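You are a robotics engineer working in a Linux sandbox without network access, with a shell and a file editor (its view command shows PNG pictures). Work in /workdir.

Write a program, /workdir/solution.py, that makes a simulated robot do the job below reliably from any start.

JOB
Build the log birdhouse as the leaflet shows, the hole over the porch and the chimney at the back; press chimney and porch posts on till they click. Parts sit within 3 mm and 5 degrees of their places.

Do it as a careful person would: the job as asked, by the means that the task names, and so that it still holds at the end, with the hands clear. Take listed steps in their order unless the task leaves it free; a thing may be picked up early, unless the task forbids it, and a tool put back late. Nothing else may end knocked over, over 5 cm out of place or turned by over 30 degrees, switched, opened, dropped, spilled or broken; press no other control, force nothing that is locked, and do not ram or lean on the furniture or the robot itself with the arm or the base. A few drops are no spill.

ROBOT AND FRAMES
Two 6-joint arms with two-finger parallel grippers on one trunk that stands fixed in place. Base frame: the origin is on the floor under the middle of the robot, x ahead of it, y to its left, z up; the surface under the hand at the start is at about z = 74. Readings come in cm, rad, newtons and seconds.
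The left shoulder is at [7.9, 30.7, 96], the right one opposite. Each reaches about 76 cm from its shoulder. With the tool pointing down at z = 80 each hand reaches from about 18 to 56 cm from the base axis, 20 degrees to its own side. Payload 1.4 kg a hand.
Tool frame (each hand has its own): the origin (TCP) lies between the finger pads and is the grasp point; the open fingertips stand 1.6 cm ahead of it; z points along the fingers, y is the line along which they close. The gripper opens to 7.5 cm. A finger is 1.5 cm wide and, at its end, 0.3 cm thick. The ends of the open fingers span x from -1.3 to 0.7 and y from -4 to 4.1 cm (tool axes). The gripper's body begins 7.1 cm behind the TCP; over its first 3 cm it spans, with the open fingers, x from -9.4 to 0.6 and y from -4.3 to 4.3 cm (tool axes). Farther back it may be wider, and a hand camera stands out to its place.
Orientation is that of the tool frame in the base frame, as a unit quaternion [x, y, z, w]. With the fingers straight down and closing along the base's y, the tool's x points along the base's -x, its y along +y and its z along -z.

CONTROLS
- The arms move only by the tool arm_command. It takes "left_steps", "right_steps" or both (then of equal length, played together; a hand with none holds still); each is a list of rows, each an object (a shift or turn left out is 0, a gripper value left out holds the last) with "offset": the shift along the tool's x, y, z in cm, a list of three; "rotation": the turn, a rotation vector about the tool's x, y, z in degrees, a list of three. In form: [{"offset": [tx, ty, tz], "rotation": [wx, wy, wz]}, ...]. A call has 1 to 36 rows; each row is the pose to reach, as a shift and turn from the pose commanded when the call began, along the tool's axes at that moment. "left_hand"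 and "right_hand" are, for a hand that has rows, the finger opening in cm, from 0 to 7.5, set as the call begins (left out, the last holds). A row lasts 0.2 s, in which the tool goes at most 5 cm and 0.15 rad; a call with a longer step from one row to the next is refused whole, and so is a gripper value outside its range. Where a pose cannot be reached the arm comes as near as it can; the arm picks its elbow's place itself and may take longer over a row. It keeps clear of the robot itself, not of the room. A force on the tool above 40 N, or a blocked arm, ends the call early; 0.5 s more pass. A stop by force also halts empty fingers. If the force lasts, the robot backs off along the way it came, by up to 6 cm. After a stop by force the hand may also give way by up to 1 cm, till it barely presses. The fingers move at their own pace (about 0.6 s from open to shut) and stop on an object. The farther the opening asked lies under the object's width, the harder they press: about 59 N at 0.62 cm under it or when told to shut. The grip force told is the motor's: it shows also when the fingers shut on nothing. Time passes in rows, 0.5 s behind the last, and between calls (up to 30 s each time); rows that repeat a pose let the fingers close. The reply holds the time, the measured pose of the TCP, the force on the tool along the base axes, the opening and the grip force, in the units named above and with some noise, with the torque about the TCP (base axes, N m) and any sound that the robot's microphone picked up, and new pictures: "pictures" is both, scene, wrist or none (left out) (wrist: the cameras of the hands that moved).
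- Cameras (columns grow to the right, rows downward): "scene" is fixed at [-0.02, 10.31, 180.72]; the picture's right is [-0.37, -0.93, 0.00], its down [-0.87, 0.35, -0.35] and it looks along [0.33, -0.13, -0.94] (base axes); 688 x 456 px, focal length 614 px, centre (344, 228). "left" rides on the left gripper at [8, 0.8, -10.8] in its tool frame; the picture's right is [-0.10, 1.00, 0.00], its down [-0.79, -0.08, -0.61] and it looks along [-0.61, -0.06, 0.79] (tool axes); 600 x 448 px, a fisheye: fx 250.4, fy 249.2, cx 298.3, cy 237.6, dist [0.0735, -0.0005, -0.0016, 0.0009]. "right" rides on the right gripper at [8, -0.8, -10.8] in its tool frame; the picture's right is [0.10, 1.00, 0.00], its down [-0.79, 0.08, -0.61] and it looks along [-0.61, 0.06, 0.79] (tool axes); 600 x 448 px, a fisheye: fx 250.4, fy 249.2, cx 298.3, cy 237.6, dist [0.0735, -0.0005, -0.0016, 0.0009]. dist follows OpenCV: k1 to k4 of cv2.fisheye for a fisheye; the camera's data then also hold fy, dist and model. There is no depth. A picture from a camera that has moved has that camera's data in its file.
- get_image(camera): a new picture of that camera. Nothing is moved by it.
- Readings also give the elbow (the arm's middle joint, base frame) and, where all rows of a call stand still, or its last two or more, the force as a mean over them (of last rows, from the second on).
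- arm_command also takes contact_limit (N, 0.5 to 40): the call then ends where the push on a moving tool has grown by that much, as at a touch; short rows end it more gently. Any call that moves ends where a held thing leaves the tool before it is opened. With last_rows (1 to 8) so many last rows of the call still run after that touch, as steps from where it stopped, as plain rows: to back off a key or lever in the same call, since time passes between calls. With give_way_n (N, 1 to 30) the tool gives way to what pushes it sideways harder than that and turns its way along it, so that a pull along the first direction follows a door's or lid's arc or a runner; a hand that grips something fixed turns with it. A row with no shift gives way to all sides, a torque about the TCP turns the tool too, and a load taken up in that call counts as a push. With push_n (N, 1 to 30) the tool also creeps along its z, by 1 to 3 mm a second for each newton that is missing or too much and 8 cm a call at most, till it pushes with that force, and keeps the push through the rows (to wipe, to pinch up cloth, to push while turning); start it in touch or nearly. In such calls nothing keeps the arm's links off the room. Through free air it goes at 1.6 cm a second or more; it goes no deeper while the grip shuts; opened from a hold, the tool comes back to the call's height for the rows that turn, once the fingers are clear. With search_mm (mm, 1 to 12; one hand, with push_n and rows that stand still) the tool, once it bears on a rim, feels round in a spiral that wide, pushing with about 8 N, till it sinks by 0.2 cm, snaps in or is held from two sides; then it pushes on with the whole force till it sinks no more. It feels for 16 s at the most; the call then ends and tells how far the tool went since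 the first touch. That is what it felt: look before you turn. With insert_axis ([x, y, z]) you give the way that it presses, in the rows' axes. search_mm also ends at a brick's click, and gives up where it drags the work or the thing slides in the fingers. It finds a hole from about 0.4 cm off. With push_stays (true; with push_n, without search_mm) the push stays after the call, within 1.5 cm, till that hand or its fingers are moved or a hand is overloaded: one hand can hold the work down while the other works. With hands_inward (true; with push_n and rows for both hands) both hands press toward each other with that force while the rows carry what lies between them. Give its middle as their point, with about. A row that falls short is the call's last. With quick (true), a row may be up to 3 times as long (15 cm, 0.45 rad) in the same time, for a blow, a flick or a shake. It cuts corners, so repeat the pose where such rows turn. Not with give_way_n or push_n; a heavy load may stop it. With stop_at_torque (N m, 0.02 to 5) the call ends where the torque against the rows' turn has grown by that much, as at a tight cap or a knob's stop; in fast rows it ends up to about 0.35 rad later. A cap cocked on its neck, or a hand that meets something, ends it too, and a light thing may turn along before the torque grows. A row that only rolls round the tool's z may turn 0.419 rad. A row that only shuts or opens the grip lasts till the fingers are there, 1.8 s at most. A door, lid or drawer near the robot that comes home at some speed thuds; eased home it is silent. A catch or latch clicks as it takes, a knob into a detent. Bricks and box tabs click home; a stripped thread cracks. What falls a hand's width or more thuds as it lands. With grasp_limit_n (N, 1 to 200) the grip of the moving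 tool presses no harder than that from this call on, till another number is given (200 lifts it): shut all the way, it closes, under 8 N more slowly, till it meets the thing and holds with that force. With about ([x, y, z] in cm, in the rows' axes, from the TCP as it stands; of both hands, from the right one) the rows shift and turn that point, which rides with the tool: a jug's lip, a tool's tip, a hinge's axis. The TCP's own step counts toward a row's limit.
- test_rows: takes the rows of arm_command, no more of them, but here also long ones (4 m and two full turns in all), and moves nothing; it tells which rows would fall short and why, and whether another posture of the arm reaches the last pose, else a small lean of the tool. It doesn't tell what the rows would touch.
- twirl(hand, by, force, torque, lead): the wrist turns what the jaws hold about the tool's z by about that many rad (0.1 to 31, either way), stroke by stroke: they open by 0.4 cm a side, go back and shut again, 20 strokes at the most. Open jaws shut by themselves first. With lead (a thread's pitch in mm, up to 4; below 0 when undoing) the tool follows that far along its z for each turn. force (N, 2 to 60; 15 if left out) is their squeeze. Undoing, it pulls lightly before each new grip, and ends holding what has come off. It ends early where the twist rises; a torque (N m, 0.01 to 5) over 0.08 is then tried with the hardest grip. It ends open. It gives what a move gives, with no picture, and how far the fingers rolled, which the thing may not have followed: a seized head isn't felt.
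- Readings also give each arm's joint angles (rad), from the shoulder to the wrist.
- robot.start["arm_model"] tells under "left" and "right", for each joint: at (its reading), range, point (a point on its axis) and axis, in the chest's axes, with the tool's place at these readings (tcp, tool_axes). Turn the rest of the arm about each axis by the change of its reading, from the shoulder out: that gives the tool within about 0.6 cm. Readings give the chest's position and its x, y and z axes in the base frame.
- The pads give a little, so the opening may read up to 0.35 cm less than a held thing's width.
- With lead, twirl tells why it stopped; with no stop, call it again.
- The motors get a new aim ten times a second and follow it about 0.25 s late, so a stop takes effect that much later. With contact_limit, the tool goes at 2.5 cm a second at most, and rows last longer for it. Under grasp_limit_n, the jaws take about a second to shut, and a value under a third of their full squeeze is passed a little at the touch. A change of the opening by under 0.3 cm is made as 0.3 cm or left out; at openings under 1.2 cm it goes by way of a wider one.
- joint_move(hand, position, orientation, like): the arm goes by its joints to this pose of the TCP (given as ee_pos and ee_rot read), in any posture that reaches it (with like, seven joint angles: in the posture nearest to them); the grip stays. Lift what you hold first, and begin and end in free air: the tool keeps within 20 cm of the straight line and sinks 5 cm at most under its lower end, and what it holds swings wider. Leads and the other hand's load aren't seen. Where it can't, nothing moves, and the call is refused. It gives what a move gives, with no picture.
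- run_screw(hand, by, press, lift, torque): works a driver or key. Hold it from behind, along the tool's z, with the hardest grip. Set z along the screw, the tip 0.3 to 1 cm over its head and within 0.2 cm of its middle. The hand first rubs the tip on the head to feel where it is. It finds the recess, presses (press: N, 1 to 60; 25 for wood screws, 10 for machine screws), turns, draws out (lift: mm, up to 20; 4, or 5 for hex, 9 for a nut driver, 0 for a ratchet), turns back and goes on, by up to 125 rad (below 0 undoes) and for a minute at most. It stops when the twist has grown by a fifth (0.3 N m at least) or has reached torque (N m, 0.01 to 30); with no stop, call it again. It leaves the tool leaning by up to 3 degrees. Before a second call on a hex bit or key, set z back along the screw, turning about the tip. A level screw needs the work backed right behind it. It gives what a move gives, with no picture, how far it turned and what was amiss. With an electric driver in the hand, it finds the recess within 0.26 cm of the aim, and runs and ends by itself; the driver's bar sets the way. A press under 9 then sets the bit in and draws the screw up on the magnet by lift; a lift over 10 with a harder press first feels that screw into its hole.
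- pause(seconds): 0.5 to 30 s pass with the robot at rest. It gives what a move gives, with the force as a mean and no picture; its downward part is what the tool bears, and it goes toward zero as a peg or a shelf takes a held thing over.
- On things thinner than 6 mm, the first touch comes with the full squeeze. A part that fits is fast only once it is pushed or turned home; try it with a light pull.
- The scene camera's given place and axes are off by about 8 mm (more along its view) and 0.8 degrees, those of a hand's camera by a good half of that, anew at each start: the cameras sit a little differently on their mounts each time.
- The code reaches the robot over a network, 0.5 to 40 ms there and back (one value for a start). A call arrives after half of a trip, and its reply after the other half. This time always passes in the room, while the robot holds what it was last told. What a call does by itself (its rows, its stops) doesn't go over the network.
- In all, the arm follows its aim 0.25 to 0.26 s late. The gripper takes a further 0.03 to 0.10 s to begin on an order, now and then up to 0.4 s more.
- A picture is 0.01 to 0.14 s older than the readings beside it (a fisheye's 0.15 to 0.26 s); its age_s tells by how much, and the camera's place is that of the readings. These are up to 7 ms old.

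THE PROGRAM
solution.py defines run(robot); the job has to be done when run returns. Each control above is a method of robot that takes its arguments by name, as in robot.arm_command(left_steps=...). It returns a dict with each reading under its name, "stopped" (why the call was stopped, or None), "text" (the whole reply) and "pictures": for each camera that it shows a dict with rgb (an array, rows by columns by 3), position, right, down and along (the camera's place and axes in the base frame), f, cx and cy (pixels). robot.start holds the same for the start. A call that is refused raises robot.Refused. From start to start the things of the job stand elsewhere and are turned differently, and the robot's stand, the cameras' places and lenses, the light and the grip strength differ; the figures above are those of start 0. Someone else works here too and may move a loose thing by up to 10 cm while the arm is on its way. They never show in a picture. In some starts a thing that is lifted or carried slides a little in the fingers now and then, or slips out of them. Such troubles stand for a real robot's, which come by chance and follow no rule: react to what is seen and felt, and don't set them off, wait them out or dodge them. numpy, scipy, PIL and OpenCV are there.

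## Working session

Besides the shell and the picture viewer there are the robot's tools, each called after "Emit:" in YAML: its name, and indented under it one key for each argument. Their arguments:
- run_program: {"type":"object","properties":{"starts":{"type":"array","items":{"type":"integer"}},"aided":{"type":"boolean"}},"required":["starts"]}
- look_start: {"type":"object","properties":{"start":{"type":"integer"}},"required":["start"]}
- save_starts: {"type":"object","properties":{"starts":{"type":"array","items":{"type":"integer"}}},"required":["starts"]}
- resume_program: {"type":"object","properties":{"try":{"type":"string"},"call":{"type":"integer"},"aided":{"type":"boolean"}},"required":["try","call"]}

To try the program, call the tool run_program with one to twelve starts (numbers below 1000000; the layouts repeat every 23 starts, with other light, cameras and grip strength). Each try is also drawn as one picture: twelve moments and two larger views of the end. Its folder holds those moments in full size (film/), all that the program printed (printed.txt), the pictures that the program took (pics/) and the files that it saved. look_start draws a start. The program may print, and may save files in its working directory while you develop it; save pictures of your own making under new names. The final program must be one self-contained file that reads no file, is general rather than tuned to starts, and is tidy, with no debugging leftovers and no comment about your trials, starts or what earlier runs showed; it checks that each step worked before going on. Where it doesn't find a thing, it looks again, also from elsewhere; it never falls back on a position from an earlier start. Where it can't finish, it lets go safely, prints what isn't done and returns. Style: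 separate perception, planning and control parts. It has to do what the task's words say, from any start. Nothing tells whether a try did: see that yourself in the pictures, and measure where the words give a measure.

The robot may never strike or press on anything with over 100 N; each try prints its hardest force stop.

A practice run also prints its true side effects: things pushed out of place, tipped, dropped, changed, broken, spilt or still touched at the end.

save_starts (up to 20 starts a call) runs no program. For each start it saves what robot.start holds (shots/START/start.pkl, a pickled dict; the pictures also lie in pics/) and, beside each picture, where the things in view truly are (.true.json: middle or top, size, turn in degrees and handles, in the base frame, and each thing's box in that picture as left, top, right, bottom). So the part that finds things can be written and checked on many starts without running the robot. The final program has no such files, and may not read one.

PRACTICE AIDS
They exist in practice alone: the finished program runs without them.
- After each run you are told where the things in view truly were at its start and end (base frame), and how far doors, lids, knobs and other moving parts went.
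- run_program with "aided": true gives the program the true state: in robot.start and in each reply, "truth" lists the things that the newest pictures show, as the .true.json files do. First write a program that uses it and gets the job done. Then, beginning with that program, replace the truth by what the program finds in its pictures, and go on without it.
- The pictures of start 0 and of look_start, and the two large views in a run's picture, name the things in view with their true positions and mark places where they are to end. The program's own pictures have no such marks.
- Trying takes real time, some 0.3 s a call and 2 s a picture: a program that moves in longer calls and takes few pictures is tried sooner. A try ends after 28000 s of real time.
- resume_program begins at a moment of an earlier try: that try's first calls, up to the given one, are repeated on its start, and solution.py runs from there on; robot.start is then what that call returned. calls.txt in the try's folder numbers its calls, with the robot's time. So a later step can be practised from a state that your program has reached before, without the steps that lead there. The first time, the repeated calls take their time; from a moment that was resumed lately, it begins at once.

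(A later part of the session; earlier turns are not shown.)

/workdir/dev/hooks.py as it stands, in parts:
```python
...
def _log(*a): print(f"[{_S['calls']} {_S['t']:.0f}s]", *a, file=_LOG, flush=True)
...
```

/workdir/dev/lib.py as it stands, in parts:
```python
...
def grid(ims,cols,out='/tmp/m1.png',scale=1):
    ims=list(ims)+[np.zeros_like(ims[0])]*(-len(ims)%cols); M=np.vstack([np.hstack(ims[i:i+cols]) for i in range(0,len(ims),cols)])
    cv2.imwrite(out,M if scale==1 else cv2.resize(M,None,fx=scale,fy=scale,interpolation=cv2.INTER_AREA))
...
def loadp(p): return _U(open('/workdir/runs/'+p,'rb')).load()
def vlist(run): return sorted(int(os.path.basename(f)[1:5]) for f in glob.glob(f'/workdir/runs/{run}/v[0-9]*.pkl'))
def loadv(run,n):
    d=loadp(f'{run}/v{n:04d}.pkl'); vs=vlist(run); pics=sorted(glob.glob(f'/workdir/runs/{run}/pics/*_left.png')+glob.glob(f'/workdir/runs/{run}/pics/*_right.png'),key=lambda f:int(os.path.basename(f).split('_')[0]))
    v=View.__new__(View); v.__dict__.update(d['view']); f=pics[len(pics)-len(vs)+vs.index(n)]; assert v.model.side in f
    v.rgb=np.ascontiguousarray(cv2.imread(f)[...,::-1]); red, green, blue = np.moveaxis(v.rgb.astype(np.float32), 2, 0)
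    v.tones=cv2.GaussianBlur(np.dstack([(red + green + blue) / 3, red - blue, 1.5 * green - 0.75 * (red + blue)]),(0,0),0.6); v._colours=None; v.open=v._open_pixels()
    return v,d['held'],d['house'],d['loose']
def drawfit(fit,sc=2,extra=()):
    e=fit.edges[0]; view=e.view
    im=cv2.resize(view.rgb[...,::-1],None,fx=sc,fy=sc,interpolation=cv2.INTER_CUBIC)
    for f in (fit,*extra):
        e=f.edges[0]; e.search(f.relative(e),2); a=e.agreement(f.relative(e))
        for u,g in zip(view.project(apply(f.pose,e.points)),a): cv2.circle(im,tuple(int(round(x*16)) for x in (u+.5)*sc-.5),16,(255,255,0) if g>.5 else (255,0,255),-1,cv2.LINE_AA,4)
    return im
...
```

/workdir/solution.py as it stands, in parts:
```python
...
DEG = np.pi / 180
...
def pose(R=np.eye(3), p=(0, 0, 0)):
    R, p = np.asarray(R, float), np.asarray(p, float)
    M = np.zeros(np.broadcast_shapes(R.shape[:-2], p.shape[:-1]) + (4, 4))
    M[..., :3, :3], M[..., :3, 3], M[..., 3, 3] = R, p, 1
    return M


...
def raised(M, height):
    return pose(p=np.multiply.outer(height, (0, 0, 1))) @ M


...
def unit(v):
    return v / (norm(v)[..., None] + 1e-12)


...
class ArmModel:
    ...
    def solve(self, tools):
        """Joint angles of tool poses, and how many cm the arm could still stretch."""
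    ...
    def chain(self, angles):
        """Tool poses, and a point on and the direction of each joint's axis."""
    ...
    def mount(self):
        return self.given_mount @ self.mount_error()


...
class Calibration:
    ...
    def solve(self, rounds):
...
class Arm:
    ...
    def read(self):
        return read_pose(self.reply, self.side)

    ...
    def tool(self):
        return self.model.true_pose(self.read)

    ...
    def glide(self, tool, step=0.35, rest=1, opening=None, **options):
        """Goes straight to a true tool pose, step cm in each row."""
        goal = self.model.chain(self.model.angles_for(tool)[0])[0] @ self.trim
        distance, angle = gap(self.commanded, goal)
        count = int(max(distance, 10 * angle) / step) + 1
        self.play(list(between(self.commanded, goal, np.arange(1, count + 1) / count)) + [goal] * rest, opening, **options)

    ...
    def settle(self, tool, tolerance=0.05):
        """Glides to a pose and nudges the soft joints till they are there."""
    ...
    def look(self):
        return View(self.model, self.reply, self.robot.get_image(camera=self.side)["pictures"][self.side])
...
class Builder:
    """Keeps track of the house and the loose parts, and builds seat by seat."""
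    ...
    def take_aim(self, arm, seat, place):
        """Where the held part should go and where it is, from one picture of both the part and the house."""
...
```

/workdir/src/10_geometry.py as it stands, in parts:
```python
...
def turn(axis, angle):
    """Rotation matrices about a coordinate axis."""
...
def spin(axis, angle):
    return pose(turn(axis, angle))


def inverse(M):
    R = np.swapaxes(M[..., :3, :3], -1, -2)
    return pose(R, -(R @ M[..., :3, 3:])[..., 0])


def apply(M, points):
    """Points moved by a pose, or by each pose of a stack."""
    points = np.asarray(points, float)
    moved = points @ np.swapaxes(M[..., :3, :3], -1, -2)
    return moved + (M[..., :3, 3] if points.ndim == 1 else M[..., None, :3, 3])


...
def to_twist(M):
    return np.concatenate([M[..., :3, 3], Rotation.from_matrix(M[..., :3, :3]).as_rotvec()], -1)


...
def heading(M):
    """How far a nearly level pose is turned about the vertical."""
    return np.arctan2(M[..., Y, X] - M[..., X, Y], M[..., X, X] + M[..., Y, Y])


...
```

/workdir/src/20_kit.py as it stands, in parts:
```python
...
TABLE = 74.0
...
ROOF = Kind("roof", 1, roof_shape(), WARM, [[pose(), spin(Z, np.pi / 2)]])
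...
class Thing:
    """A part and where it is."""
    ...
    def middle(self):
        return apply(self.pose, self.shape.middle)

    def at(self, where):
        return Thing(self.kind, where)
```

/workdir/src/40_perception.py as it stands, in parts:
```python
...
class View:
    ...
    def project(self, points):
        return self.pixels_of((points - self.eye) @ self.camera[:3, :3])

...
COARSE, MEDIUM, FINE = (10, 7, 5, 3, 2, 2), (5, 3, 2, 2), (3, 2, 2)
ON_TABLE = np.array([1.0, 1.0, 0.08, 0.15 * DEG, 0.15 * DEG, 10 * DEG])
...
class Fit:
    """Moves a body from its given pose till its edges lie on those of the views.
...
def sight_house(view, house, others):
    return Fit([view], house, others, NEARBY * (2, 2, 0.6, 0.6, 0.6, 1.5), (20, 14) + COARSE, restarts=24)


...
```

View /tmp/m1.png

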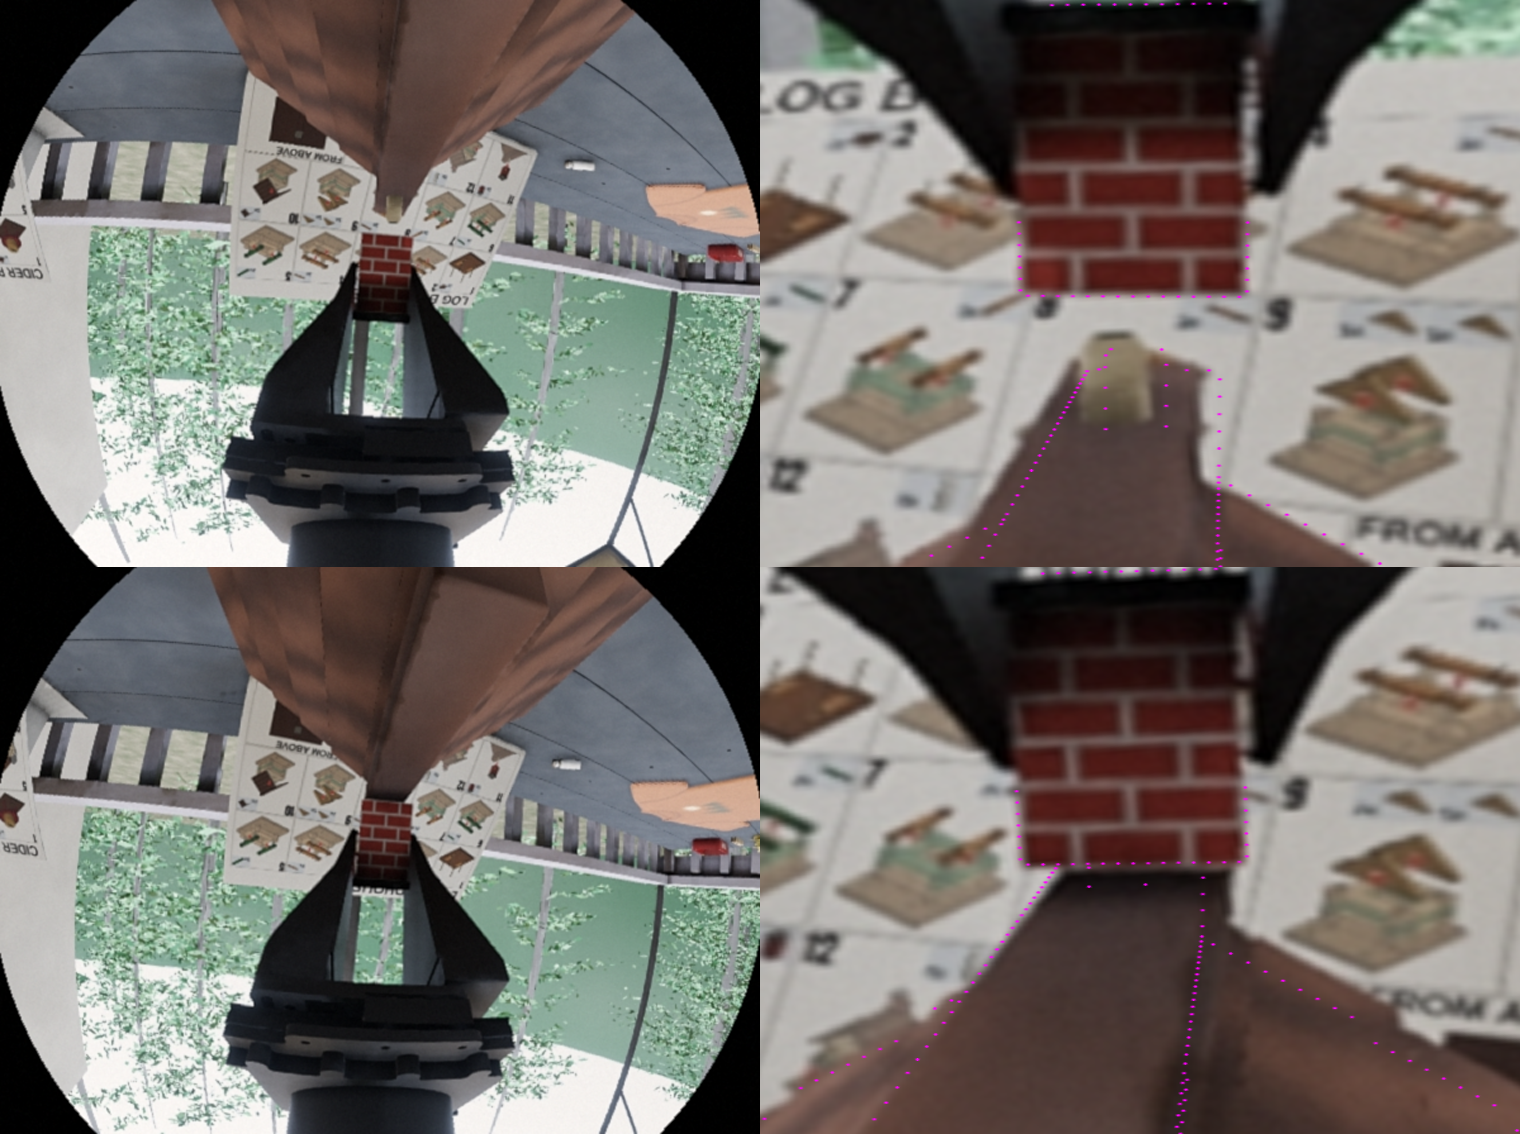

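```bash
cd /workdir; cat build; cat > dev/exp.py <<'E'
# ---- experiment ----
def _state(arm, tag):
    r = arm.reply; s = arm.side
    qc, qr = arm.model.solve(arm.commanded)[0], arm.model.solve(arm.read)[0]
    _, pts, ax = arm.model.chain(qr); F, T = np.array(r[s + '_ft_force']), np.array(r[s + '_ft_torque'])
    tau = ((np.cross(arm.read[:3, 3] - pts, F) / 100 + T) * ax).sum(1)
    _log(tag, 'tool', arm.tool[:3, 3], 'F', F, 'dq', (qr - qc) / DEG, 'tau', tau, 'k', (tau / (qr - qc)).round(0), r['text'][-60:] if 'click' in r['text'] else '')
def _press(self, arm, seat, place, tool):
    _state(arm, 'start')
    _log(repr(arm.reply['text'])); _log(list(arm.reply))
    depth = unit((tool @ arm.model.mount())[:3, 3] - tool[:3, 3]) * (1, 1, 0)
    for off in (0, 0.28, -0.28, 0.56, -0.56):
        t = pose(p=off * depth) @ tool
        arm.glide(raised(t, seat.entry + 0.5)); arm.settle(raised(t, seat.entry + 0.15))
        for h in (-0.2, -0.5, -0.9):
            arm.glide(raised(t, seat.entry + h), step=0.15); _state(arm, f'off {off} h {h}')
        goal, part = self.take_aim(arm, seat, place)
        _log('seen', part.pose[:3, 3] - goal[:3, 3])
        if arm.tool[Z, 3] < t[Z, 3] + seat.entry - 0.45:
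            for h in (-1.3, -1.7, -2.2, -2.8):
                arm.glide(raised(t, seat.entry + h), step=0.15); _state(arm, f'off {off} h {h}')
            arm.look()
            break
    raise SystemError('done')
Builder.press_on = _press
E
cat > build <<'E'
#!/bin/bash
cd /workdir
cat src/[0-9]*.py > solution.py
if [ "$1" = dev ]; then
  if [ -n "$2" ] && [ "$2" != - ]; then echo "RESUME='/workdir/runs/$2'" >> solution.py; else echo "RESUME=None" >> solution.py; fi
  cat dev/hooks.py >> solution.py
  [ -n "$3" ] && cat dev/$3.py >> solution.py
fi
./py -c "import ast;ast.parse(open('/workdir/solution.py').read())" && wc -l solution.py
E
cat py; ./build dev 019_start1/ck0605.pkl exp; sed -n 603,608p runs/019_start1/calls.txt | cut -c1-150
```

```text
#!/bin/bash
# build [final | dev [checkpoint]]
cd /workdir; cat src/[0-9]*.py > solution.py
if [ "$1" != final ]; then printf '\nRESUME = %s\n' "$( [ -n "$2" ] && echo "'/workdir/runs/$2'" || echo None)" >> solution.py; cat dev/hooks.py >> solution.py; fi
python3 -c "import ast;ast.parse(open('solution.py').read())"
#!/bin/bash
cd /workdir/dev; export OMP_NUM_THREADS=1 OPENBLAS_NUM_THREADS=1; PYTHONPATH=/workdir/dev:$PYTHONPATH exec python3 "$@"
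2576 solution.py
603 841.8 s arm_command
604 843.5 s arm_command
605 843.5 s get_image
606 844.4 s test_rows
607 851.4 s arm_command
608 851.4 s test_rows
```

Emit:
resume_program:
  try: "019_start1"
  call: 605
  aided: true

```text
start 1: the program ran to its end; ended at 906 s after 49 calls; force stops 0; side effects: cabin chimney is still touched; picture: runs/020_start1/film.png
truly, at the start (base frame, cm): birdhouse floor middle [52.0, -2.3, 79.4], turned -96.0 degrees; long plain log middle [35.5, 0.8, 75.0], turned -108.0 degrees; long plain log middle [56.8, 11.8, 75.0], turned 0.0 degrees; short plain log middle [37.8, -16.3, 75.0], turned -10.0 degrees; short plain log middle [38.0, -21.5, 75.0], turned 0.0 degrees; long plain log middle [36.7, 11.1, 75.0], turned 1.0 degrees; long plain log middle [57.5, 15.5, 75.0], turned 0.0 degrees; short green log middle [38.5, -26.7, 75.0], turned -11.0 degrees; short green log middle [52.8, -37.9, 75.0], turned 2.0 degrees; long green log middle [38.2, 16.6, 75.0], turned 12.0 degrees; long green log middle [59.7, 29.3, 75.0], turned -8.0 degrees; short plain log middle [36.3, -32.2, 75.0], turned 7.0 degrees; short plain log middle [37.4, -39.5, 75.0], turned 28.0 degrees; long plain log middle [38.4, 23.7, 75.0], turned -6.0 degrees; long plain log middle [57.1, 22.8, 75.0], turned 1.0 degrees; gable with a hole middle [41.7, 31.2, 77.7], turned -4.0 degrees
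truly, at the end (base frame, cm): birdhouse floor middle [44.5, -3.6, 79.4], turned -76.0 degrees; long plain log middle [42.7, -4.0, 76.6], turned -77.0 degrees; short plain log middle [45.5, 2.3, 81.6], turned 14.0 degrees; short plain log middle [48.0, -8.4, 77.6], turned 14.0 degrees; long plain log middle [42.7, -4.0, 82.6], turned -77.0 degrees; long plain log middle [50.9, -2.0, 78.6], turned -76.0 degrees; short green log middle [45.5, 2.3, 79.6], turned 14.0 degrees; short green log middle [48.1, -8.5, 79.6], turned 14.0 degrees; long green log middle [42.8, -4.1, 80.6], turned -76.0 degrees; long green log middle [50.9, -2.0, 80.6], turned -76.0 degrees; short plain log middle [45.5, 2.3, 77.6], turned 14.0 degrees; short plain log middle [48.1, -8.5, 81.6], turned 14.0 degrees; long plain log middle [42.8, -4.1, 78.6], turned -76.0 degrees; long plain log middle [50.9, -2.0, 76.6], turned -77.0 degrees; gable with a hole middle [42.8, -4.1, 87.2], turned -76.0 degrees; plain gable middle [51.2, -1.9, 87.3], turned -76.0 degrees
ll(self.open_seats())
    ~~~~~~~~~^^^^^^^^^^^^^^^^^^^
  File "solution.py", line 2278, in fill
    return self.insert(self.pick(move.thing, move.take), seat, move.give)
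           ~~~~~~~~~~~^^^^^^^^^^^^^^^^^^^^^^^^^^^^^^^^^^^^^^^^^^^^^^^^^^^
  File "solution.py", line 2497, in g
    r = f(self, *a, **k)
  File "solution.py", line 2358, in insert
    if (self.press_on if seat.clicks else self.thread)(arm, seat, place, tool):
       ~~~~~~~~~~~~~~~~~~~~~~~~~~~~~~~~~~~~~~~~~~~~~~~^^^^^^^^^^^^^^^^^^^^^^^^
  File "solution.py", line 2575, in _press
    raise SystemError('done')
SystemError: done

todo 3 calls 654 cpu 5
```

```bash
cd /workdir; grep -v "glide miss" runs/020_start1/log.txt | sed -n '8,50p' | cut -c1-900 | grep -v "^ "
```

```text
[618 873s]    look right [49.57 -2.42 98.53]
[618 873s]    held sup 0.85/35 [-0.19 -0.05  0.1   0.2  -0.11 -0.59] 0.1s
[618 873s]    house sup 0.63/247 [-0.01 -0.17  0.04 -0.09 -0.01 -0.27] 0.2s
[621 875s]    look right [49.23 -2.54 97.28]
[621 875s]    held sup 0.88/35 [ 0.02 -0.03  0.01  0.15 -0.19 -0.34] 0.0s
[621 875s]    house sup 0.58/257 [-0.15  0.15  0.08 -0.05 -0.01  0.13] 0.2s
[624 877s]    look right [49.06 -2.26 97.04]
[624 877s]    held sup 0.88/35 [-0.   -0.   -0.01  0.1  -0.17 -0.12] 0.0s
[624 877s]    house sup 0.67/231 [-0.01  0.06  0.1  -0.07  0.    0.1 ] 0.2s
[630 882s]      settle 6 [ 0.05  0.01 -0.04 -0.21  0.1  -0.09]
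[630 882s] start tool [49.13 -2.2  96.61] F [0.8 0.8 0. ] dq [-0.11 -0.38 -0.75 -0.8   0.04 -0.23] tau [ 0.12  0.01 -0.29  0.22  0.05 -0.02] k [-61.  -1.  22. -16.  70.   5.] 
[630 882s] "t: 882.1\nleft_ee_pos: [27.3, 37.19, 99.79]\nleft_ee_rot: [0.012, 1.0, 0.002, 0.01]\nleft_ft_force: [0.1, 0.4, 0.0]\nleft_ft_torque: [0.02, -0.04, 0.03]\nleft_width: 4.18\nleft_grasp_force: 0.0\nleft_joint angles: [-0.271, -0.037, 0.0, 1.787, 1.372, 1.567, -0.295]\nleft_elbow: [6.98, 30.3, 122.4]\nright_ee_pos: [49.48, -1.79, 97.28]\nright_ee_rot: [-0.083, 0.879, 0.083, 0.463]\nright_ft_force: [0.8, 0.8, 0.0]\nright_ft_torque: [0.0, -0.03, 0.0]\nright_width: 2.32\nright_grasp_force: 59.8\nright_joint angles: [0.649, 0.332, 0.0, 1.738, 0.127, 1.881, 0.302]\nright_elbow: [14.4, -23.62, 120.99]\nright joints allow a turn about the tool's z of: [1.745, -2.443]\nchest position: [0.01, -0.02, 95.99]\nchest axes: [[1.0, 0.0, 0.0], [0.0, 1.0, 0.0], [0.0, 0.0, 1.0]]"
[630 882s] ['stopped', 'text', 't', 'left_ee_pos', 'left_ee_rot', 'left_ft_force', 'left_ft_torque', 'left_width', 'left_grasp_force', 'left_joint angles', 'left_elbow', 'right_ee_pos', 'right_ee_rot', 'right_ft_force', 'right_ft_torque', 'right_width', 'right_grasp_force', 'right_joint angles', 'right_elbow', "right joints allow a turn about the tool's z of", 'chest position', 'chest axes', 'truth', 'pictures']
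[634 885s]      settle 3 [ 0.04  0.01 -0.01  0.1  -0.37 -0.09]
[635 887s] off 0 h -0.2 tool [49.13 -2.21 96.38] F [0.  0.3 1.5] dq [-0.13 -0.09 -0.27  0.01 -0.1   0.05] tau [ 0.1   0.72 -0.63  0.26 -0.02 -0.02] k [ -44. -469.  136. 1519.    9.  -25.] 
[636 888s] off 0 h -0.5 tool [49.27 -2.06 96.35] F [-1.5 -0.9  3.7] dq [-0.03 -0.1  -0.54  0.27 -0.31  0.06] tau [ 0.03  1.86 -1.11  0.33 -0.09 -0.01] k [  -59. -1073.   118.    71.    17.    -9.] 
[637 889s] off 0 h -0.9 tool [49.57 -1.98 96.32] F [-0.4 -0.4  4.8] dq [-0.07  0.1  -0.15  1.89 -0.59  0.22] tau [-0.05  2.39 -1.84  0.72 -0.13  0.  ] k [  44. 1400.  686.   22.   12.    1.] 
[638 889s]    look right [49.57 -1.98 96.32]
[638 889s]    held sup 0.85/34 [ 0.    0.02 -0.01  0.08 -0.08  0.02] 0.1s
[638 889s]    house sup 0.51/228 [-0.37  0.18  0.   -0.02  0.25 -2.43] 0.2s
[638 889s] seen [0.8  0.38 1.4 ]
[645 896s]      settle 6 [ 0.01  0.01 -0.06  0.09 -0.28  0.17]
[646 897s] off 0.28 h -0.2 tool [48.78 -2.19 96.25] F [0.7 0.2 0.9] dq [ 0.05 -0.12 -0.17  0.19 -0.22 -0.08] tau [-0.09  0.44 -0.54  0.27 -0.03  0.02] k [-111. -210.  181.   79.    9.  -12.] 
[647 898s] off 0.28 h -0.5 tool [48.86 -2.3  96.11] F [1.  0.5 0.5] dq [-0.11  0.05 -0.21  0.17 -0.19 -0.02] tau [-0.06  0.24 -0.48  0.28  0.01 -0.03] k [ 28. 303. 133.  92.  -3.  74.] 
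[648 900s] off 0.28 h -0.9 tool [48.9  -2.3  95.74] F [1.3 0.8 0.9] dq [-0.15  0.01 -0.33  0.09 -0.16  0.  ] tau [-0.02  0.4  -0.71  0.38 -0.   -0.  ] k [   7. 3172.  124.  228.    1.  -67.] 
[649 900s]    look right [48.9  -2.3  95.74]
[649 900s]    held sup 0.86/35 [-0.05 -0.01  0.03  0.11 -0.16 -0.15] 0.1s
[649 900s]    house sup 0.55/217 [ 0.59 -0.23  0.09 -0.12  0.32  2.49] 0.2s
[649 900s] seen [-0.36 -0.04  0.72]
[650 901s] off 0.28 h -1.3 tool [48.88 -2.31 95.32] F [ 0.  -0.3  0.7] dq [-0.11 -0.02 -0.38 -0.04 -0.28 -0.01] tau [-0.12  0.32 -0.21  0.06 -0.05  0.02] k [  65. -931.   32.  -84.    9.  -94.] 
[651 903s] off 0.28 h -1.7 tool [48.97 -2.2  95.23] F [-1.3 -1.5  2.9] dq [-0.07  0.25 -0.24  0.61 -0.29  0.03] tau [-0.28  1.37 -0.64  0.11 -0.2   0.07] k [216. 319. 154.  10.  39. 143.] 
[652 904s] off 0.28 h -2.2 tool [49.37 -2.19 95.14] F [-2.3 -2.2  4.4] dq [-0.24  0.31 -0.22  1.81 -0.57  0.14] tau [-0.33  2.16 -0.99  0.22 -0.29  0.08] k [ 79. 395. 253.   7.  30.  31.] 
[653 906s] off 0.28 h -2.8 tool [49.66 -2.05 95.09] F [-1.6 -1.6  7.6] dq [-0.19  0.5  -0.37  2.69 -0.96  0.24] tau [-0.27  3.71 -2.48  0.89 -0.33  0.08] k [ 81. 423. 381.  19.  20.  18.] 
[654 906s]    look right [49.66 -2.05 95.09]
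[654 906s] Traceback (most recent call last):
```

```bash
cd /workdir; cat > /tmp/t.py <<'E'
from lib import *
run='020_start1'; ims=[]
print(vlist(run), len(glob.glob(f'/workdir/runs/{run}/pics/*')))
for n in (618,624):
    v,held,house,loose=loadv(run,n)
    part=held.at(v.tool@held.pose)
    f=sight_house(v,house,[part]); print(f.support)
    ims.append(drawfit(f,3)[:780,450:1350])
grid(ims,2)
E
./py /tmp/t.py
```

```text
[610, 618, 621, 624, 638, 649, 654] 16
0.631155260995473
0.6674902683482021
```

View /tmp/m1.png

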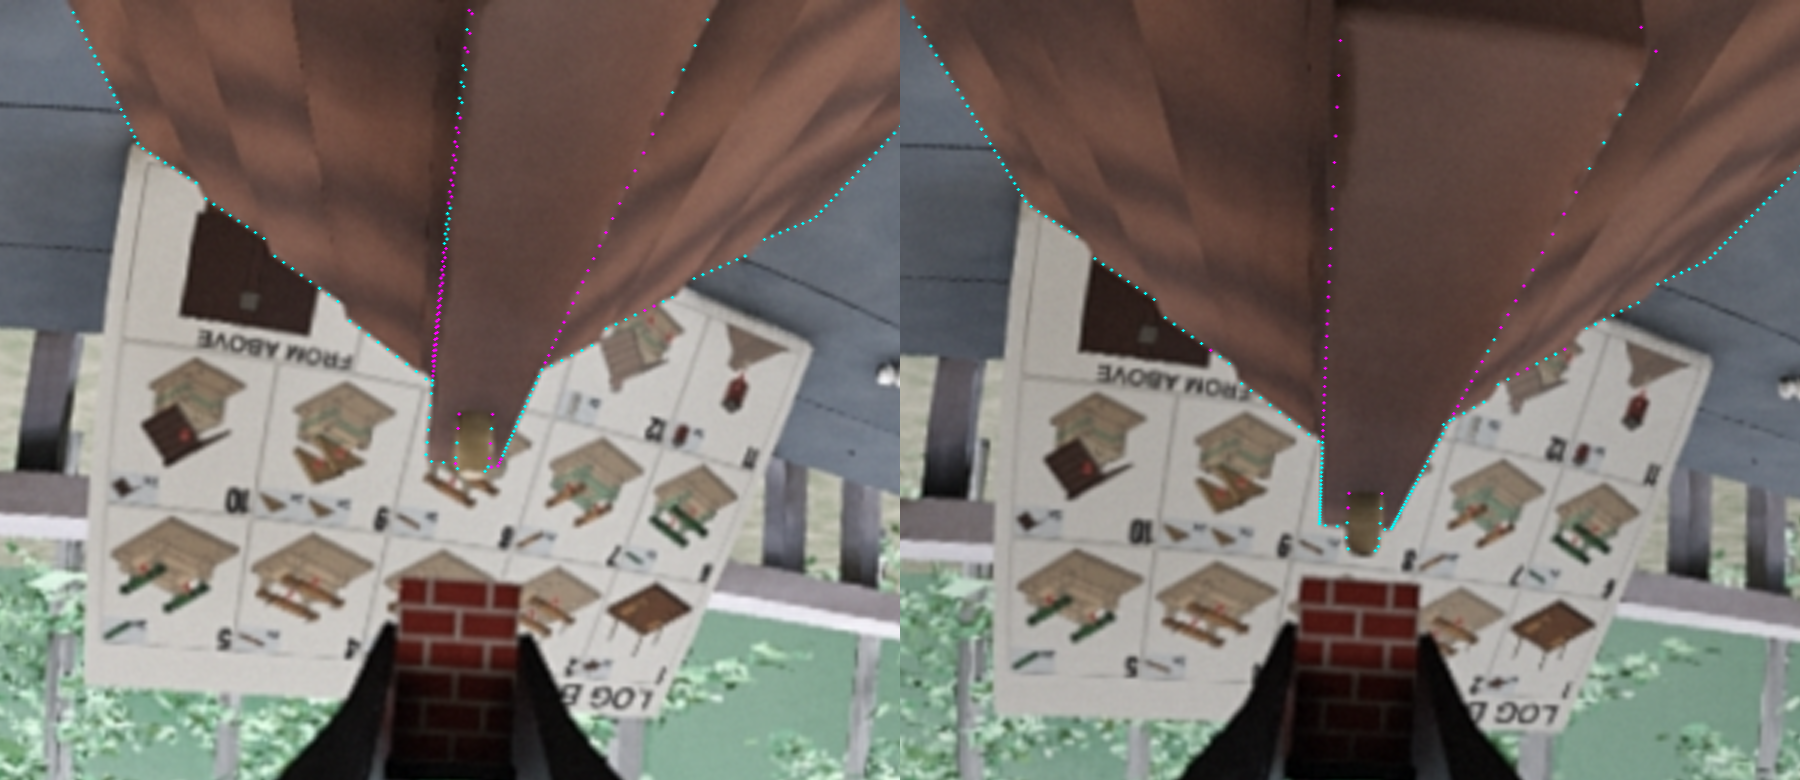

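```bash
cd /workdir; grep -nE "TROUBLE|find|look_at" runs/019_start2/log.txt | cut -c1-220 | head -20; cat > /tmp/t.py <<'E'
from lib import *
run='019_start2'; vs=vlist(run); print(vs[:30])
for c in sorted(glob.glob(f'/workdir/runs/{run}/ck*.pkl')):
    b,_=loadp(run+'/'+os.path.basename(c)); print(os.path.basename(c),[ (t.middle.round(1),round(float(t.support),2)) for t in b.loose if t.kind is ROOF],end='; ')
    if not [t for t in b.loose if t.kind is ROOF] and b.built: break
E
./py /tmp/t.py
```

```text
49:[74 73s]   find 22 views 4 found 14 doubt [] 5.6s
50:[74 73s]   find 22 views 9 found 19 doubt [('roof', [51.0, -40.0], 0.54), ('roof', [71.0, -21.0], 0.41), ('roof', [71.0, -7.0], 0.35)] 11.0s
51:[74 73s]  look_at [ 51.01 -39.77  79.5 ] (28,)
56:[80 108s]   find 24 views {'roof': 1} found 0 doubt [('roof', [51.0, -40.0], 0.51), ('roof', [71.0, -23.0], 0.39), ('roof', [71.0, -7.0], 0.33)] 6.9s
57:[80 108s]  look_at [50.25 53.92 75.  ] (28,)
62:[88 126s]   find 26 views {'roof': 1} found 0 doubt [('roof', [51.0, -40.0], 0.51), ('roof', [71.0, -23.0], 0.39), ('roof', [71.0, -7.0], 0.33)] 6.4s
63:[88 126s]  look_at [ 73.4  -19.98  75.  ] (28,)
66:[93 143s]   find 27 views {'roof': 1} found 0 doubt [('roof', [51.0, -40.0], 0.51), ('roof', [71.0, -17.0], 0.4), ('roof', [71.0, -8.0], 0.32)] 6.9s
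578:[490 764s] TROUBLE Lost a long plain log is not where it was
581:[492 768s]  look_at [54.43 -0.29 75.  ] (28,)
586:[498 774s]   find 2 views {'long plain log': 1, 'roof': 1} found 1 doubt [('roof', [50.0, -41.0], 0.79)] 3.1s
587:[498 774s]  look_at [ 50.33 -41.2   79.5 ] (28,)
592:[506 789s]   find 4 views {'roof': 1} found 0 doubt [('roof', [51.0, -40.0], 0.5), ('roof', [71.0, -7.0], 0.33), ('roof', [75.0, -36.0], 0.33)] 5.8s
593:[506 789s]  look_at [ 66.89 -29.92  75.  ] (28,)
599:[513 812s]   find 6 views {'roof': 1} found 0 doubt [('roof', [51.0, -40.0], 0.44), ('roof', [71.0, -7.0], 0.37), ('roof', [71.0, -19.0], 0.32)] 5.1s
600:[513 812s]  look_at [ 73.07 -20.28  75.  ] (28,)
603:[516 820s]   find 7 views {'roof': 1} found 0 doubt [('roof', [51.0, -40.0], 0.44), ('roof', [71.0, -7.0], 0.35), ('roof', [71.0, -18.0], 0.3)] 5.1s
782:[683 1020s]   find 22 views {'roof': 1} found 0 doubt [('roof', [51.0, -40.0], 0.5), ('roof', [71.0, -21.0], 0.46), ('roof', [71.0, -7.0], 0.34)] 7.0s
783:[683 1020s]  look_at [ 51.03 -39.65  79.5 ] (28,)
788:[689 1038s]   find 24 views {'roof': 1} found 0 doubt [('roof', [51.0, -40.0], 0.54), ('roof', [71.0, -21.0], 0.46), ('roof', [71.0, -7.0], 0.36)] 7.0s
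[3, 6, 9, 12, 15, 18, 21, 24, 27, 30, 33, 36, 39, 44, 47, 50, 53, 56, 59, 62, 65, 68, 71, 74, 77, 80, 85, 88, 93, 98]
ck0093.pkl []; ck0158.pkl []; ck0183.pkl []; 
```

```bash
cd /workdir; cat > /tmp/t.py <<'E'
from lib import *
run='019_start2'; ims=[]
b,_=loadp(run+'/ck0093.pkl')
V=[loadv(run,n)[0] for n in (77,80,495,498,503,506) if n in vlist(run)]
print([n for n in vlist(run) if 490<n<510])
roof=Thing(ROOF,pose(turn(Z,-95*DEG),(51.1,-39.3,TABLE)))
for v in V[:4]:
    best=max((Fit([v],[roof.at(roof.pose@spin(Z,a))],b.loose,ON_TABLE,COARSE,restarts=30) for a in (0,np.pi/2,np.pi)),key=lambda f:f.support)
    print(best.support,best.count,best.pose[:3,3],heading(best.pose)/DEG)
    im=drawfit(best,3); c=(v.project(apply(best.pose,ROOF.shape.middle))*3).astype(int); im=cv2.copyMakeBorder(im,400,400,400,400,0)
    ims.append(im[c[1]+60:c[1]+740,c[0]+20:c[0]+780])
grid(ims,2)
E
./py /tmp/t.py
```

```text
[495, 498, 503, 506]
0.6063259058588982 530 [ 51.27 -40.    74.12] -96.42772831047795
0.7203620228534773 516 [ 50.96 -40.1   74.42] -96.14415357828607
0.0 0 [ 51.1 -39.3  74. ] -95.0Traceback (most recent call last):
  File "/tmp/t.py", line 10, in <module>
    im=drawfit(best,3); c=(v.project(apply(best.pose,ROOF.shape.middle))*3).astype(int); im=cv2.copyMakeBorder(im,400,400,400,400,0)
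  File "/workdir/dev/lib.py", line 47, in drawfit
    e=fit.edges[0]; view=e.view
      ~~~~~~~~~^^^
IndexError: list index out of range
```

View /tmp/m1.png

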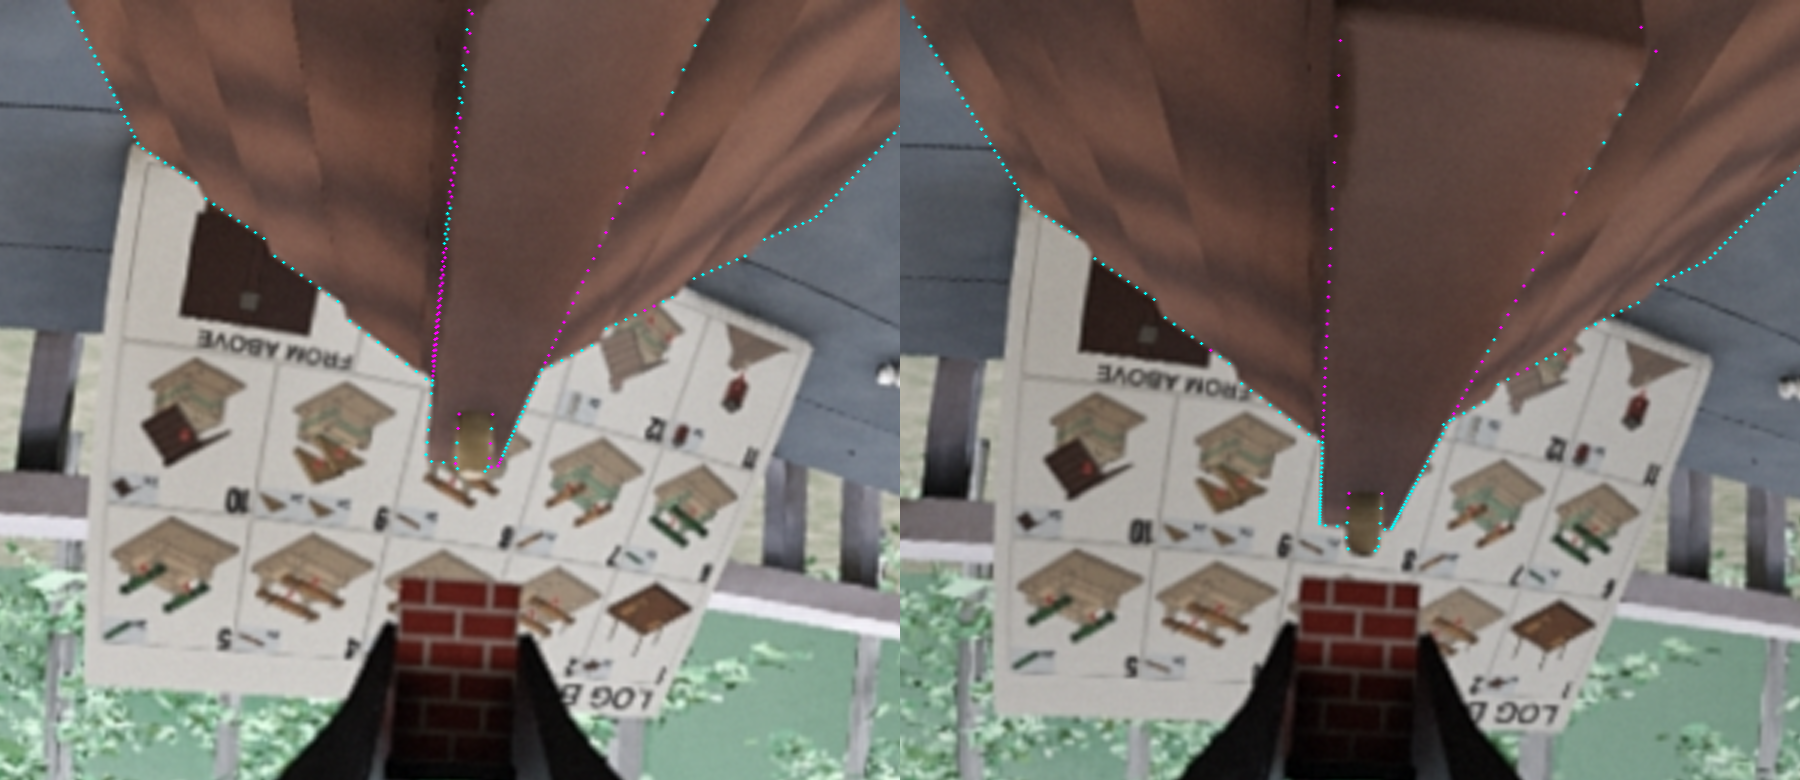

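```bash
cd /workdir; sed -i 's/(77,80,495,498,503,506)/(77,80)/' /tmp/t.py; ./py /tmp/t.py
```

```text
[495, 498, 503, 506]
0.6063259058588982 530 [ 51.27 -40.    74.12] -96.42772831047795
0.7203620228534773 516 [ 50.96 -40.1   74.42] -96.14415357828607
```

View /tmp/m1.png

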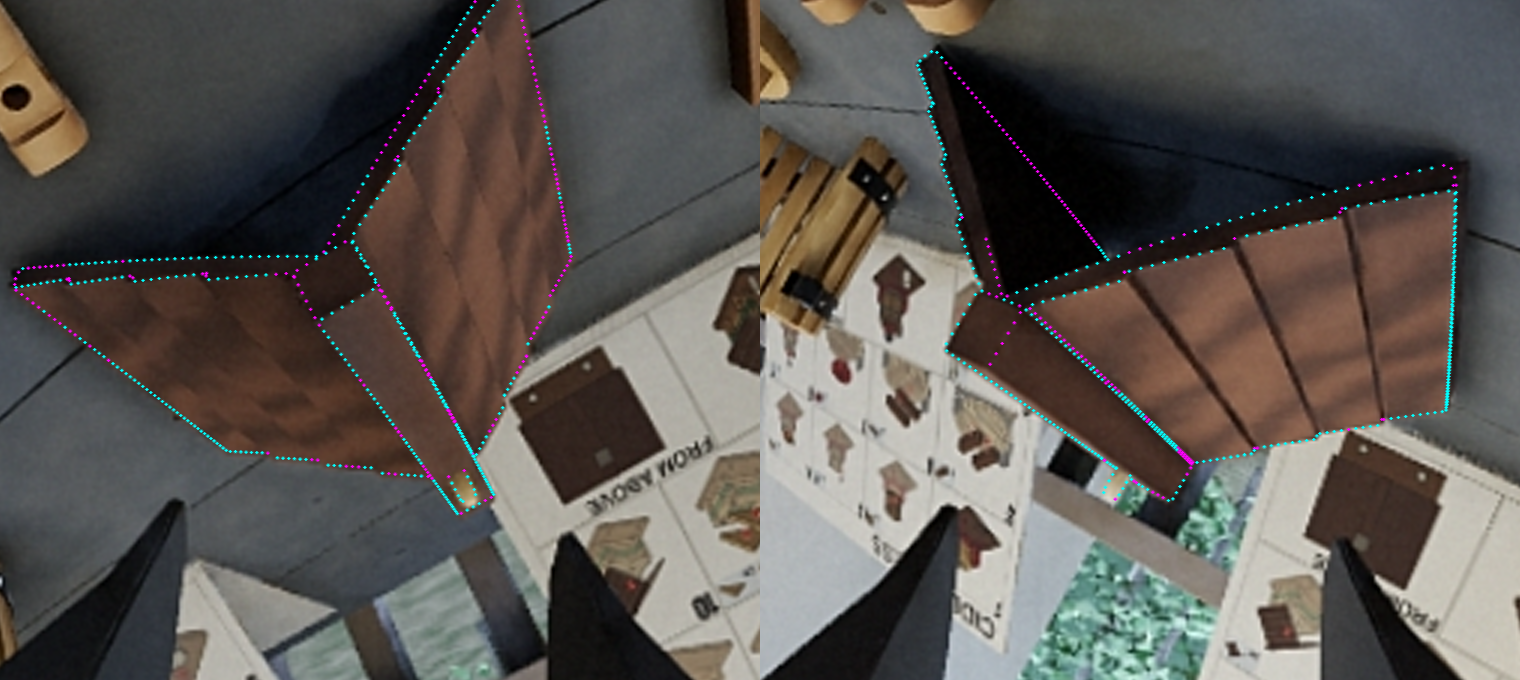

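```bash
cd /workdir; sed -n 440,459p runs/019_start3/log.txt | cut -c1-330; sed -n 52,102p runs/019_start3/log.txt | grep -v "glide miss" | cut -c1-170; grep -E "TROUBLE|STEP" runs/019_start4/log.txt | awk '/TROUBLE/{print prev; print} {prev=$0}' | head -8 | cut -c1-200; ls -la --time-style=full-iso runs/019_start*/log.txt runs/019_start*/ck00[0-9]*.pkl | cut -c30-
```

```text
[387 579s]    held sup 0.89/124 [-0.02  0.01  0.07  0.02 -0.32  0.03] 0.1s
[387 579s]    house sup 0.84/637 [ 0.06 -0.12  0.07 -0.05 -0.01 -0.17] 0.0s
[393 584s]      settle 6 [ 0.   -0.08  0.06 -0.   -0.14 -0.28]
[394 586s]      glide miss [ 0.07  0.    0.23  0.12 -0.24 -0.16] F [-0.6, 0.2, -0.1]
[395 586s]    look right [44.83 -7.68 85.62]
[395 586s]    held sup 0.87/124 [ 0.04  0.01 -0.02  0.01  0.04  0.04] 0.1s
[395 586s]    house sup 0.84/633 [-0.06  0.02  0.14 -0.05  0.05  0.03] 0.0s
[395 586s]    misfit [0.1 6.9]
[396 590s]      glide miss [ 0.02  0.05  0.73 -0.02  0.11 -0.  ] F [-2.3, -1.1, 6.1]
[397 596s]      glide miss [ 0.04  0.09  0.16  0.37 -0.44 -0.16] F [-2.1, -0.9, 1.0]
[398 596s]    look right [44.8  -7.59 88.15]
[398 596s]    held sup 0.86/124 [ 0.01  0.   -0.02 -0.12 -1.53  0.12] 0.1s
[398 596s]    house sup 0.83/628 [-0.02  0.03  0.13 -0.11  0.07  0.05] 0.0s
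[399 597s]      glide miss [-0.1  -0.05  0.22  0.66 -1.44 -0.41] F [0.2, 0.2, -0.3]
[400 598s]      glide miss [-0.26 -0.17 -0.02  0.16 -0.8  -0.17] F [-3.0, -2.7, 0.1]
[401 598s]    look right [44.47 -7.8  87.38]
[401 598s]    held sup 0.83/125 [-0.   -0.02 -0.02 -0.08 -0.24 -0.06] 0.1s
[401 598s]    house sup 0.83/624 [ 0.19  0.08  0.25 -0.   -0.12 -0.09] 0.0s
[405 602s] TROUBLE Trouble the right arm stopped: out of reach
[407 604s] STEP 3
[74 74s]   site [ 50.54 -14.38] -82 -> (array([ 44., -14.]), -82, ['long plain log']) 11.7s
[74 74s]  pick long plain log left [ 27.5 -11.1] pitch 20 w2.0/3.7 c0.2
[78 113s]    cmd left 25 {'left_hand': 3.7} w 3.71 F [-0.4, 0.9, -0.4]  
[79 113s]    look left [ 27.43 -10.57  79.41]
[79 113s]    part long plain log sup 0.94/207 [-0.17 -0.08  0.02 -0.33  0.   -0.21] 0.0s
[83 118s]    cmd left 2 {'left_hand': 0.0} w 1.89 F [-0.4, 1.5, 0.6]  
[84 120s]  set_down left [ 26.7 -11. ] pitch 20 w2.0/3.7 c0.2
[87 122s]    look left [ 26.74 -10.49  79.37]
[87 122s]    held sup 0.87/143 [-0.06 -0.1  -0.09 -0.07 -0.14  0.  ] 0.1s
[90 126s]    cmd left 2 {'left_hand': 3.7} w 3.69 F [0.2, 0.5, -0.2]  
[92 128s]    look left [ 26.7  -10.55  79.33]
[92 128s]    part long plain log sup 0.96/207 [ 0.05 -0.16  0.07 -0.44  0.01 -0.2 ] 0.0s
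[92 128s]  slide
[96 138s]    cmd right 17 {'right_hand': 2.3} w 2.31 F [-0.6, -0.7, 0.8]  
[97 138s]    look right [ 56.7  -19.12  87.75]
[97 138s]    house sup 0.89/397 [-0.14  0.1   0.04 -0.08  0.11  0.15] 0.0s
[101 144s]    cmd right 2 {'right_hand': 0.0} w 0.55 F [0.2, 0.1, 1.6]  
[103 149s]    cmd right 2 {'right_hand': 2.3} w 2.35 F [0.4, 0.3, -0.3]  
[105 151s]    look right [ 50.55 -18.82  87.75]
[105 151s]    house sup 0.88/373 [ 0.07 -0.1   0.03 -0.1   0.11 -0.58] 0.0s
[105 151s]   site [ 44.33 -14.17] -83 -> (array([ 44.33, -14.17]), -83, ['long plain log']) 8.5s
[105 151s]  pick long plain log left [ 26.7 -11.2] pitch 20 w2.0/3.7 c0.2
[109 170s]    cmd left 26 {'left_hand': 3.7} w 3.69 F [-0.4, 1.4, -0.5]  
[110 170s]    look left [ 26.87 -10.7   79.54]
[110 170s]    part long plain log sup 0.94/207 [ 0.02  0.05  0.01 -0.36  0.02 -0.03] 0.0s
[114 175s]    cmd left 2 {'left_hand': 0.0} w 1.89 F [-0.2, -0.2, 1.1]  
[115 177s]  set_down left [ 26.7 -11. ] pitch 20 w2.0/3.7 c0.2
[118 178s]    look left [ 26.68 -10.5   79.45]
[118 178s]    held sup 0.88/142 [-0.02 -0.08  0.07 -0.1  -0.19  0.08] 0.0s
[121 183s]    cmd left 2 {'left_hand': 3.7} w 3.69 F [0.4, 0.7, 2.1]  
[123 184s]    look left [ 26.81 -10.56  79.46]
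[123 184s]    part long plain log sup 0.95/207 [ 0.13 -0.08  0.09 -0.34 -0.01 -0.05] 0.0s
[123 184s] STEP 0
[74 74s] STEP 0
[79 111s] TROUBLE HouseMoved the house does not look as expected
[87 120s] STEP 0
[98 148s] TROUBLE HouseMoved the house does not look as expected
[583 839s] STEP 17
[610 894s] TROUBLE HouseMoved the house does not look as expected
[612 897s] STEP 17
[626 919s] TROUBLE Trouble the house is not found again
5032 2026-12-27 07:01:00.186561536 +0000 runs/019_start1/ck0074.pkl
6945 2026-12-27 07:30:31.697286137 +0000 runs/019_start1/log.txt
4682 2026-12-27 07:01:40.734563246 +0000 runs/019_start2/ck0093.pkl
7815 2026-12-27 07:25:26.262623373 +0000 runs/019_start2/log.txt
4962 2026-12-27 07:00:59.178561494 +0000 runs/019_start3/ck0074.pkl
2566 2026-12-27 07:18:19.147825577 +0000 runs/019_start3/log.txt
5183 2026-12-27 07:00:46.498583634 +0000 runs/019_start4/ck0074.pkl
5492 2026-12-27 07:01:10.286561962 +0000 runs/019_start4/ck0081.pkl
5177 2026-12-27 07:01:14.398562136 +0000 runs/019_start4/ck0087.pkl
5216 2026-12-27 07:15:32.283842807 +0000 runs/019_start4/log.txt
```

```bash
cd /workdir; sed -n 50,80p runs/019_start4/log.txt | cut -c1-170; cat > /tmp/t.py <<'E'
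from lib import *
run='019_start4'; ims=[]
for n in (79,98):
    v,held,house,loose=loadv(run,n)
    f=sight_house(v,house,loose); print(f.support,f.count,to_twist(inverse(house[0].pose)@f.pose))
    ims.append(drawfit(f,2)[:800,150:1050])
grid(ims,2)
E
./py /tmp/t.py
```

```text
[74 74s]   find 22 views 9 found 20 doubt [] 6.7s
[74 74s] STEP 0
[74 74s]   site [52.89  1.66] -101 -> (array([46.,  0.]), -65, []) 7.7s
[74 74s]  slide
[78 111s]    cmd left 21 {'left_hand': 2.3} w 2.28 F [-1.8, 0.2, -0.1]  
[79 111s]    look left [59.7   6.46 87.82]
[79 111s]    house sup 0.22/466 [ 0.83 -0.71  0.1   0.04 -0.04 -2.18] 0.3s
[79 111s] TROUBLE HouseMoved the house does not look as expected
[81 114s]      glide miss [0.03 0.1  0.02 0.11 0.01 0.08] F [-0.6, -0.4, -0.3]
[81 114s] STEP 0
[81 114s]  look_at [52.89  1.66 77.  ] (30,)
[83 118s]    cmd left 19 {'left_hand': 7.5} w 7.5 F [-0.3, 1.2, 0.6]  
[84 118s]    look left [44.66  0.51 93.3 ]
[86 120s]    cmd left 8 {'left_hand': 7.5} w 7.5 F [0.3, 0.3, 0.9]  
[87 120s]    look left [48.15  9.43 92.97]
[87 120s] STEP 0
[87 120s]   site [48.18 -2.38] -103 -> (array([46.,  0.]), -67, []) 6.9s
[87 120s]  slide
[89 132s]    cmd left 17 {'left_hand': 2.3} w 2.32 F [-1.0, 0.7, 0.5]  
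[90 132s]    look left [52.47 -8.46 87.92]
[90 132s]    house sup 0.85/297 [-0.11  0.1   0.01  0.19  0.33 -0.07] 0.0s
[91 134s]      glide miss [-0.11 -0.07  0.2  -0.05 -0.08 -0.1 ] F [0.0, -0.1, 0.4]
[92 136s]      glide miss [ 0.07  0.07 -0.01 -0.05  0.07  0.02] F [-0.2, -0.5, 0.0]
[93 137s]      glide miss [-0.07  0.04 -0.09  0.04  0.15 -0.09] F [-0.4, 0.4, 1.1]
[94 138s]    cmd left 2 {'left_hand': 0.0} w 0.55 F [0.8, 0.4, 1.7]  
[96 146s]    cmd left 2 {'left_hand': 2.3} w 2.35 F [-0.4, 0.4, 0.2]  
[97 148s]      glide miss [-0.02 -0.02 -0.31  0.13  0.27  0.06] F [-0.3, 0.6, -1.0]
[98 148s]    look left [53.23 -2.43 87.34]
[98 148s]    house sup 0.37/320 [ 1.55 -0.13 -0.07  0.04  0.1  -0.45] 0.2s
[98 148s] TROUBLE HouseMoved the house does not look as expected
[100 151s]      glide miss [-0.08 -0.01 -0.13  0.05 -0.   -0.1 ] F [0.7, 0.0, -0.7]
0.22440012969153067 466 [ 0.53  0.95  0.1   0.    0.   -0.04]
0.3700938345955537 320 [ 0.7   1.39 -0.07 -0.    0.   -0.01]
```

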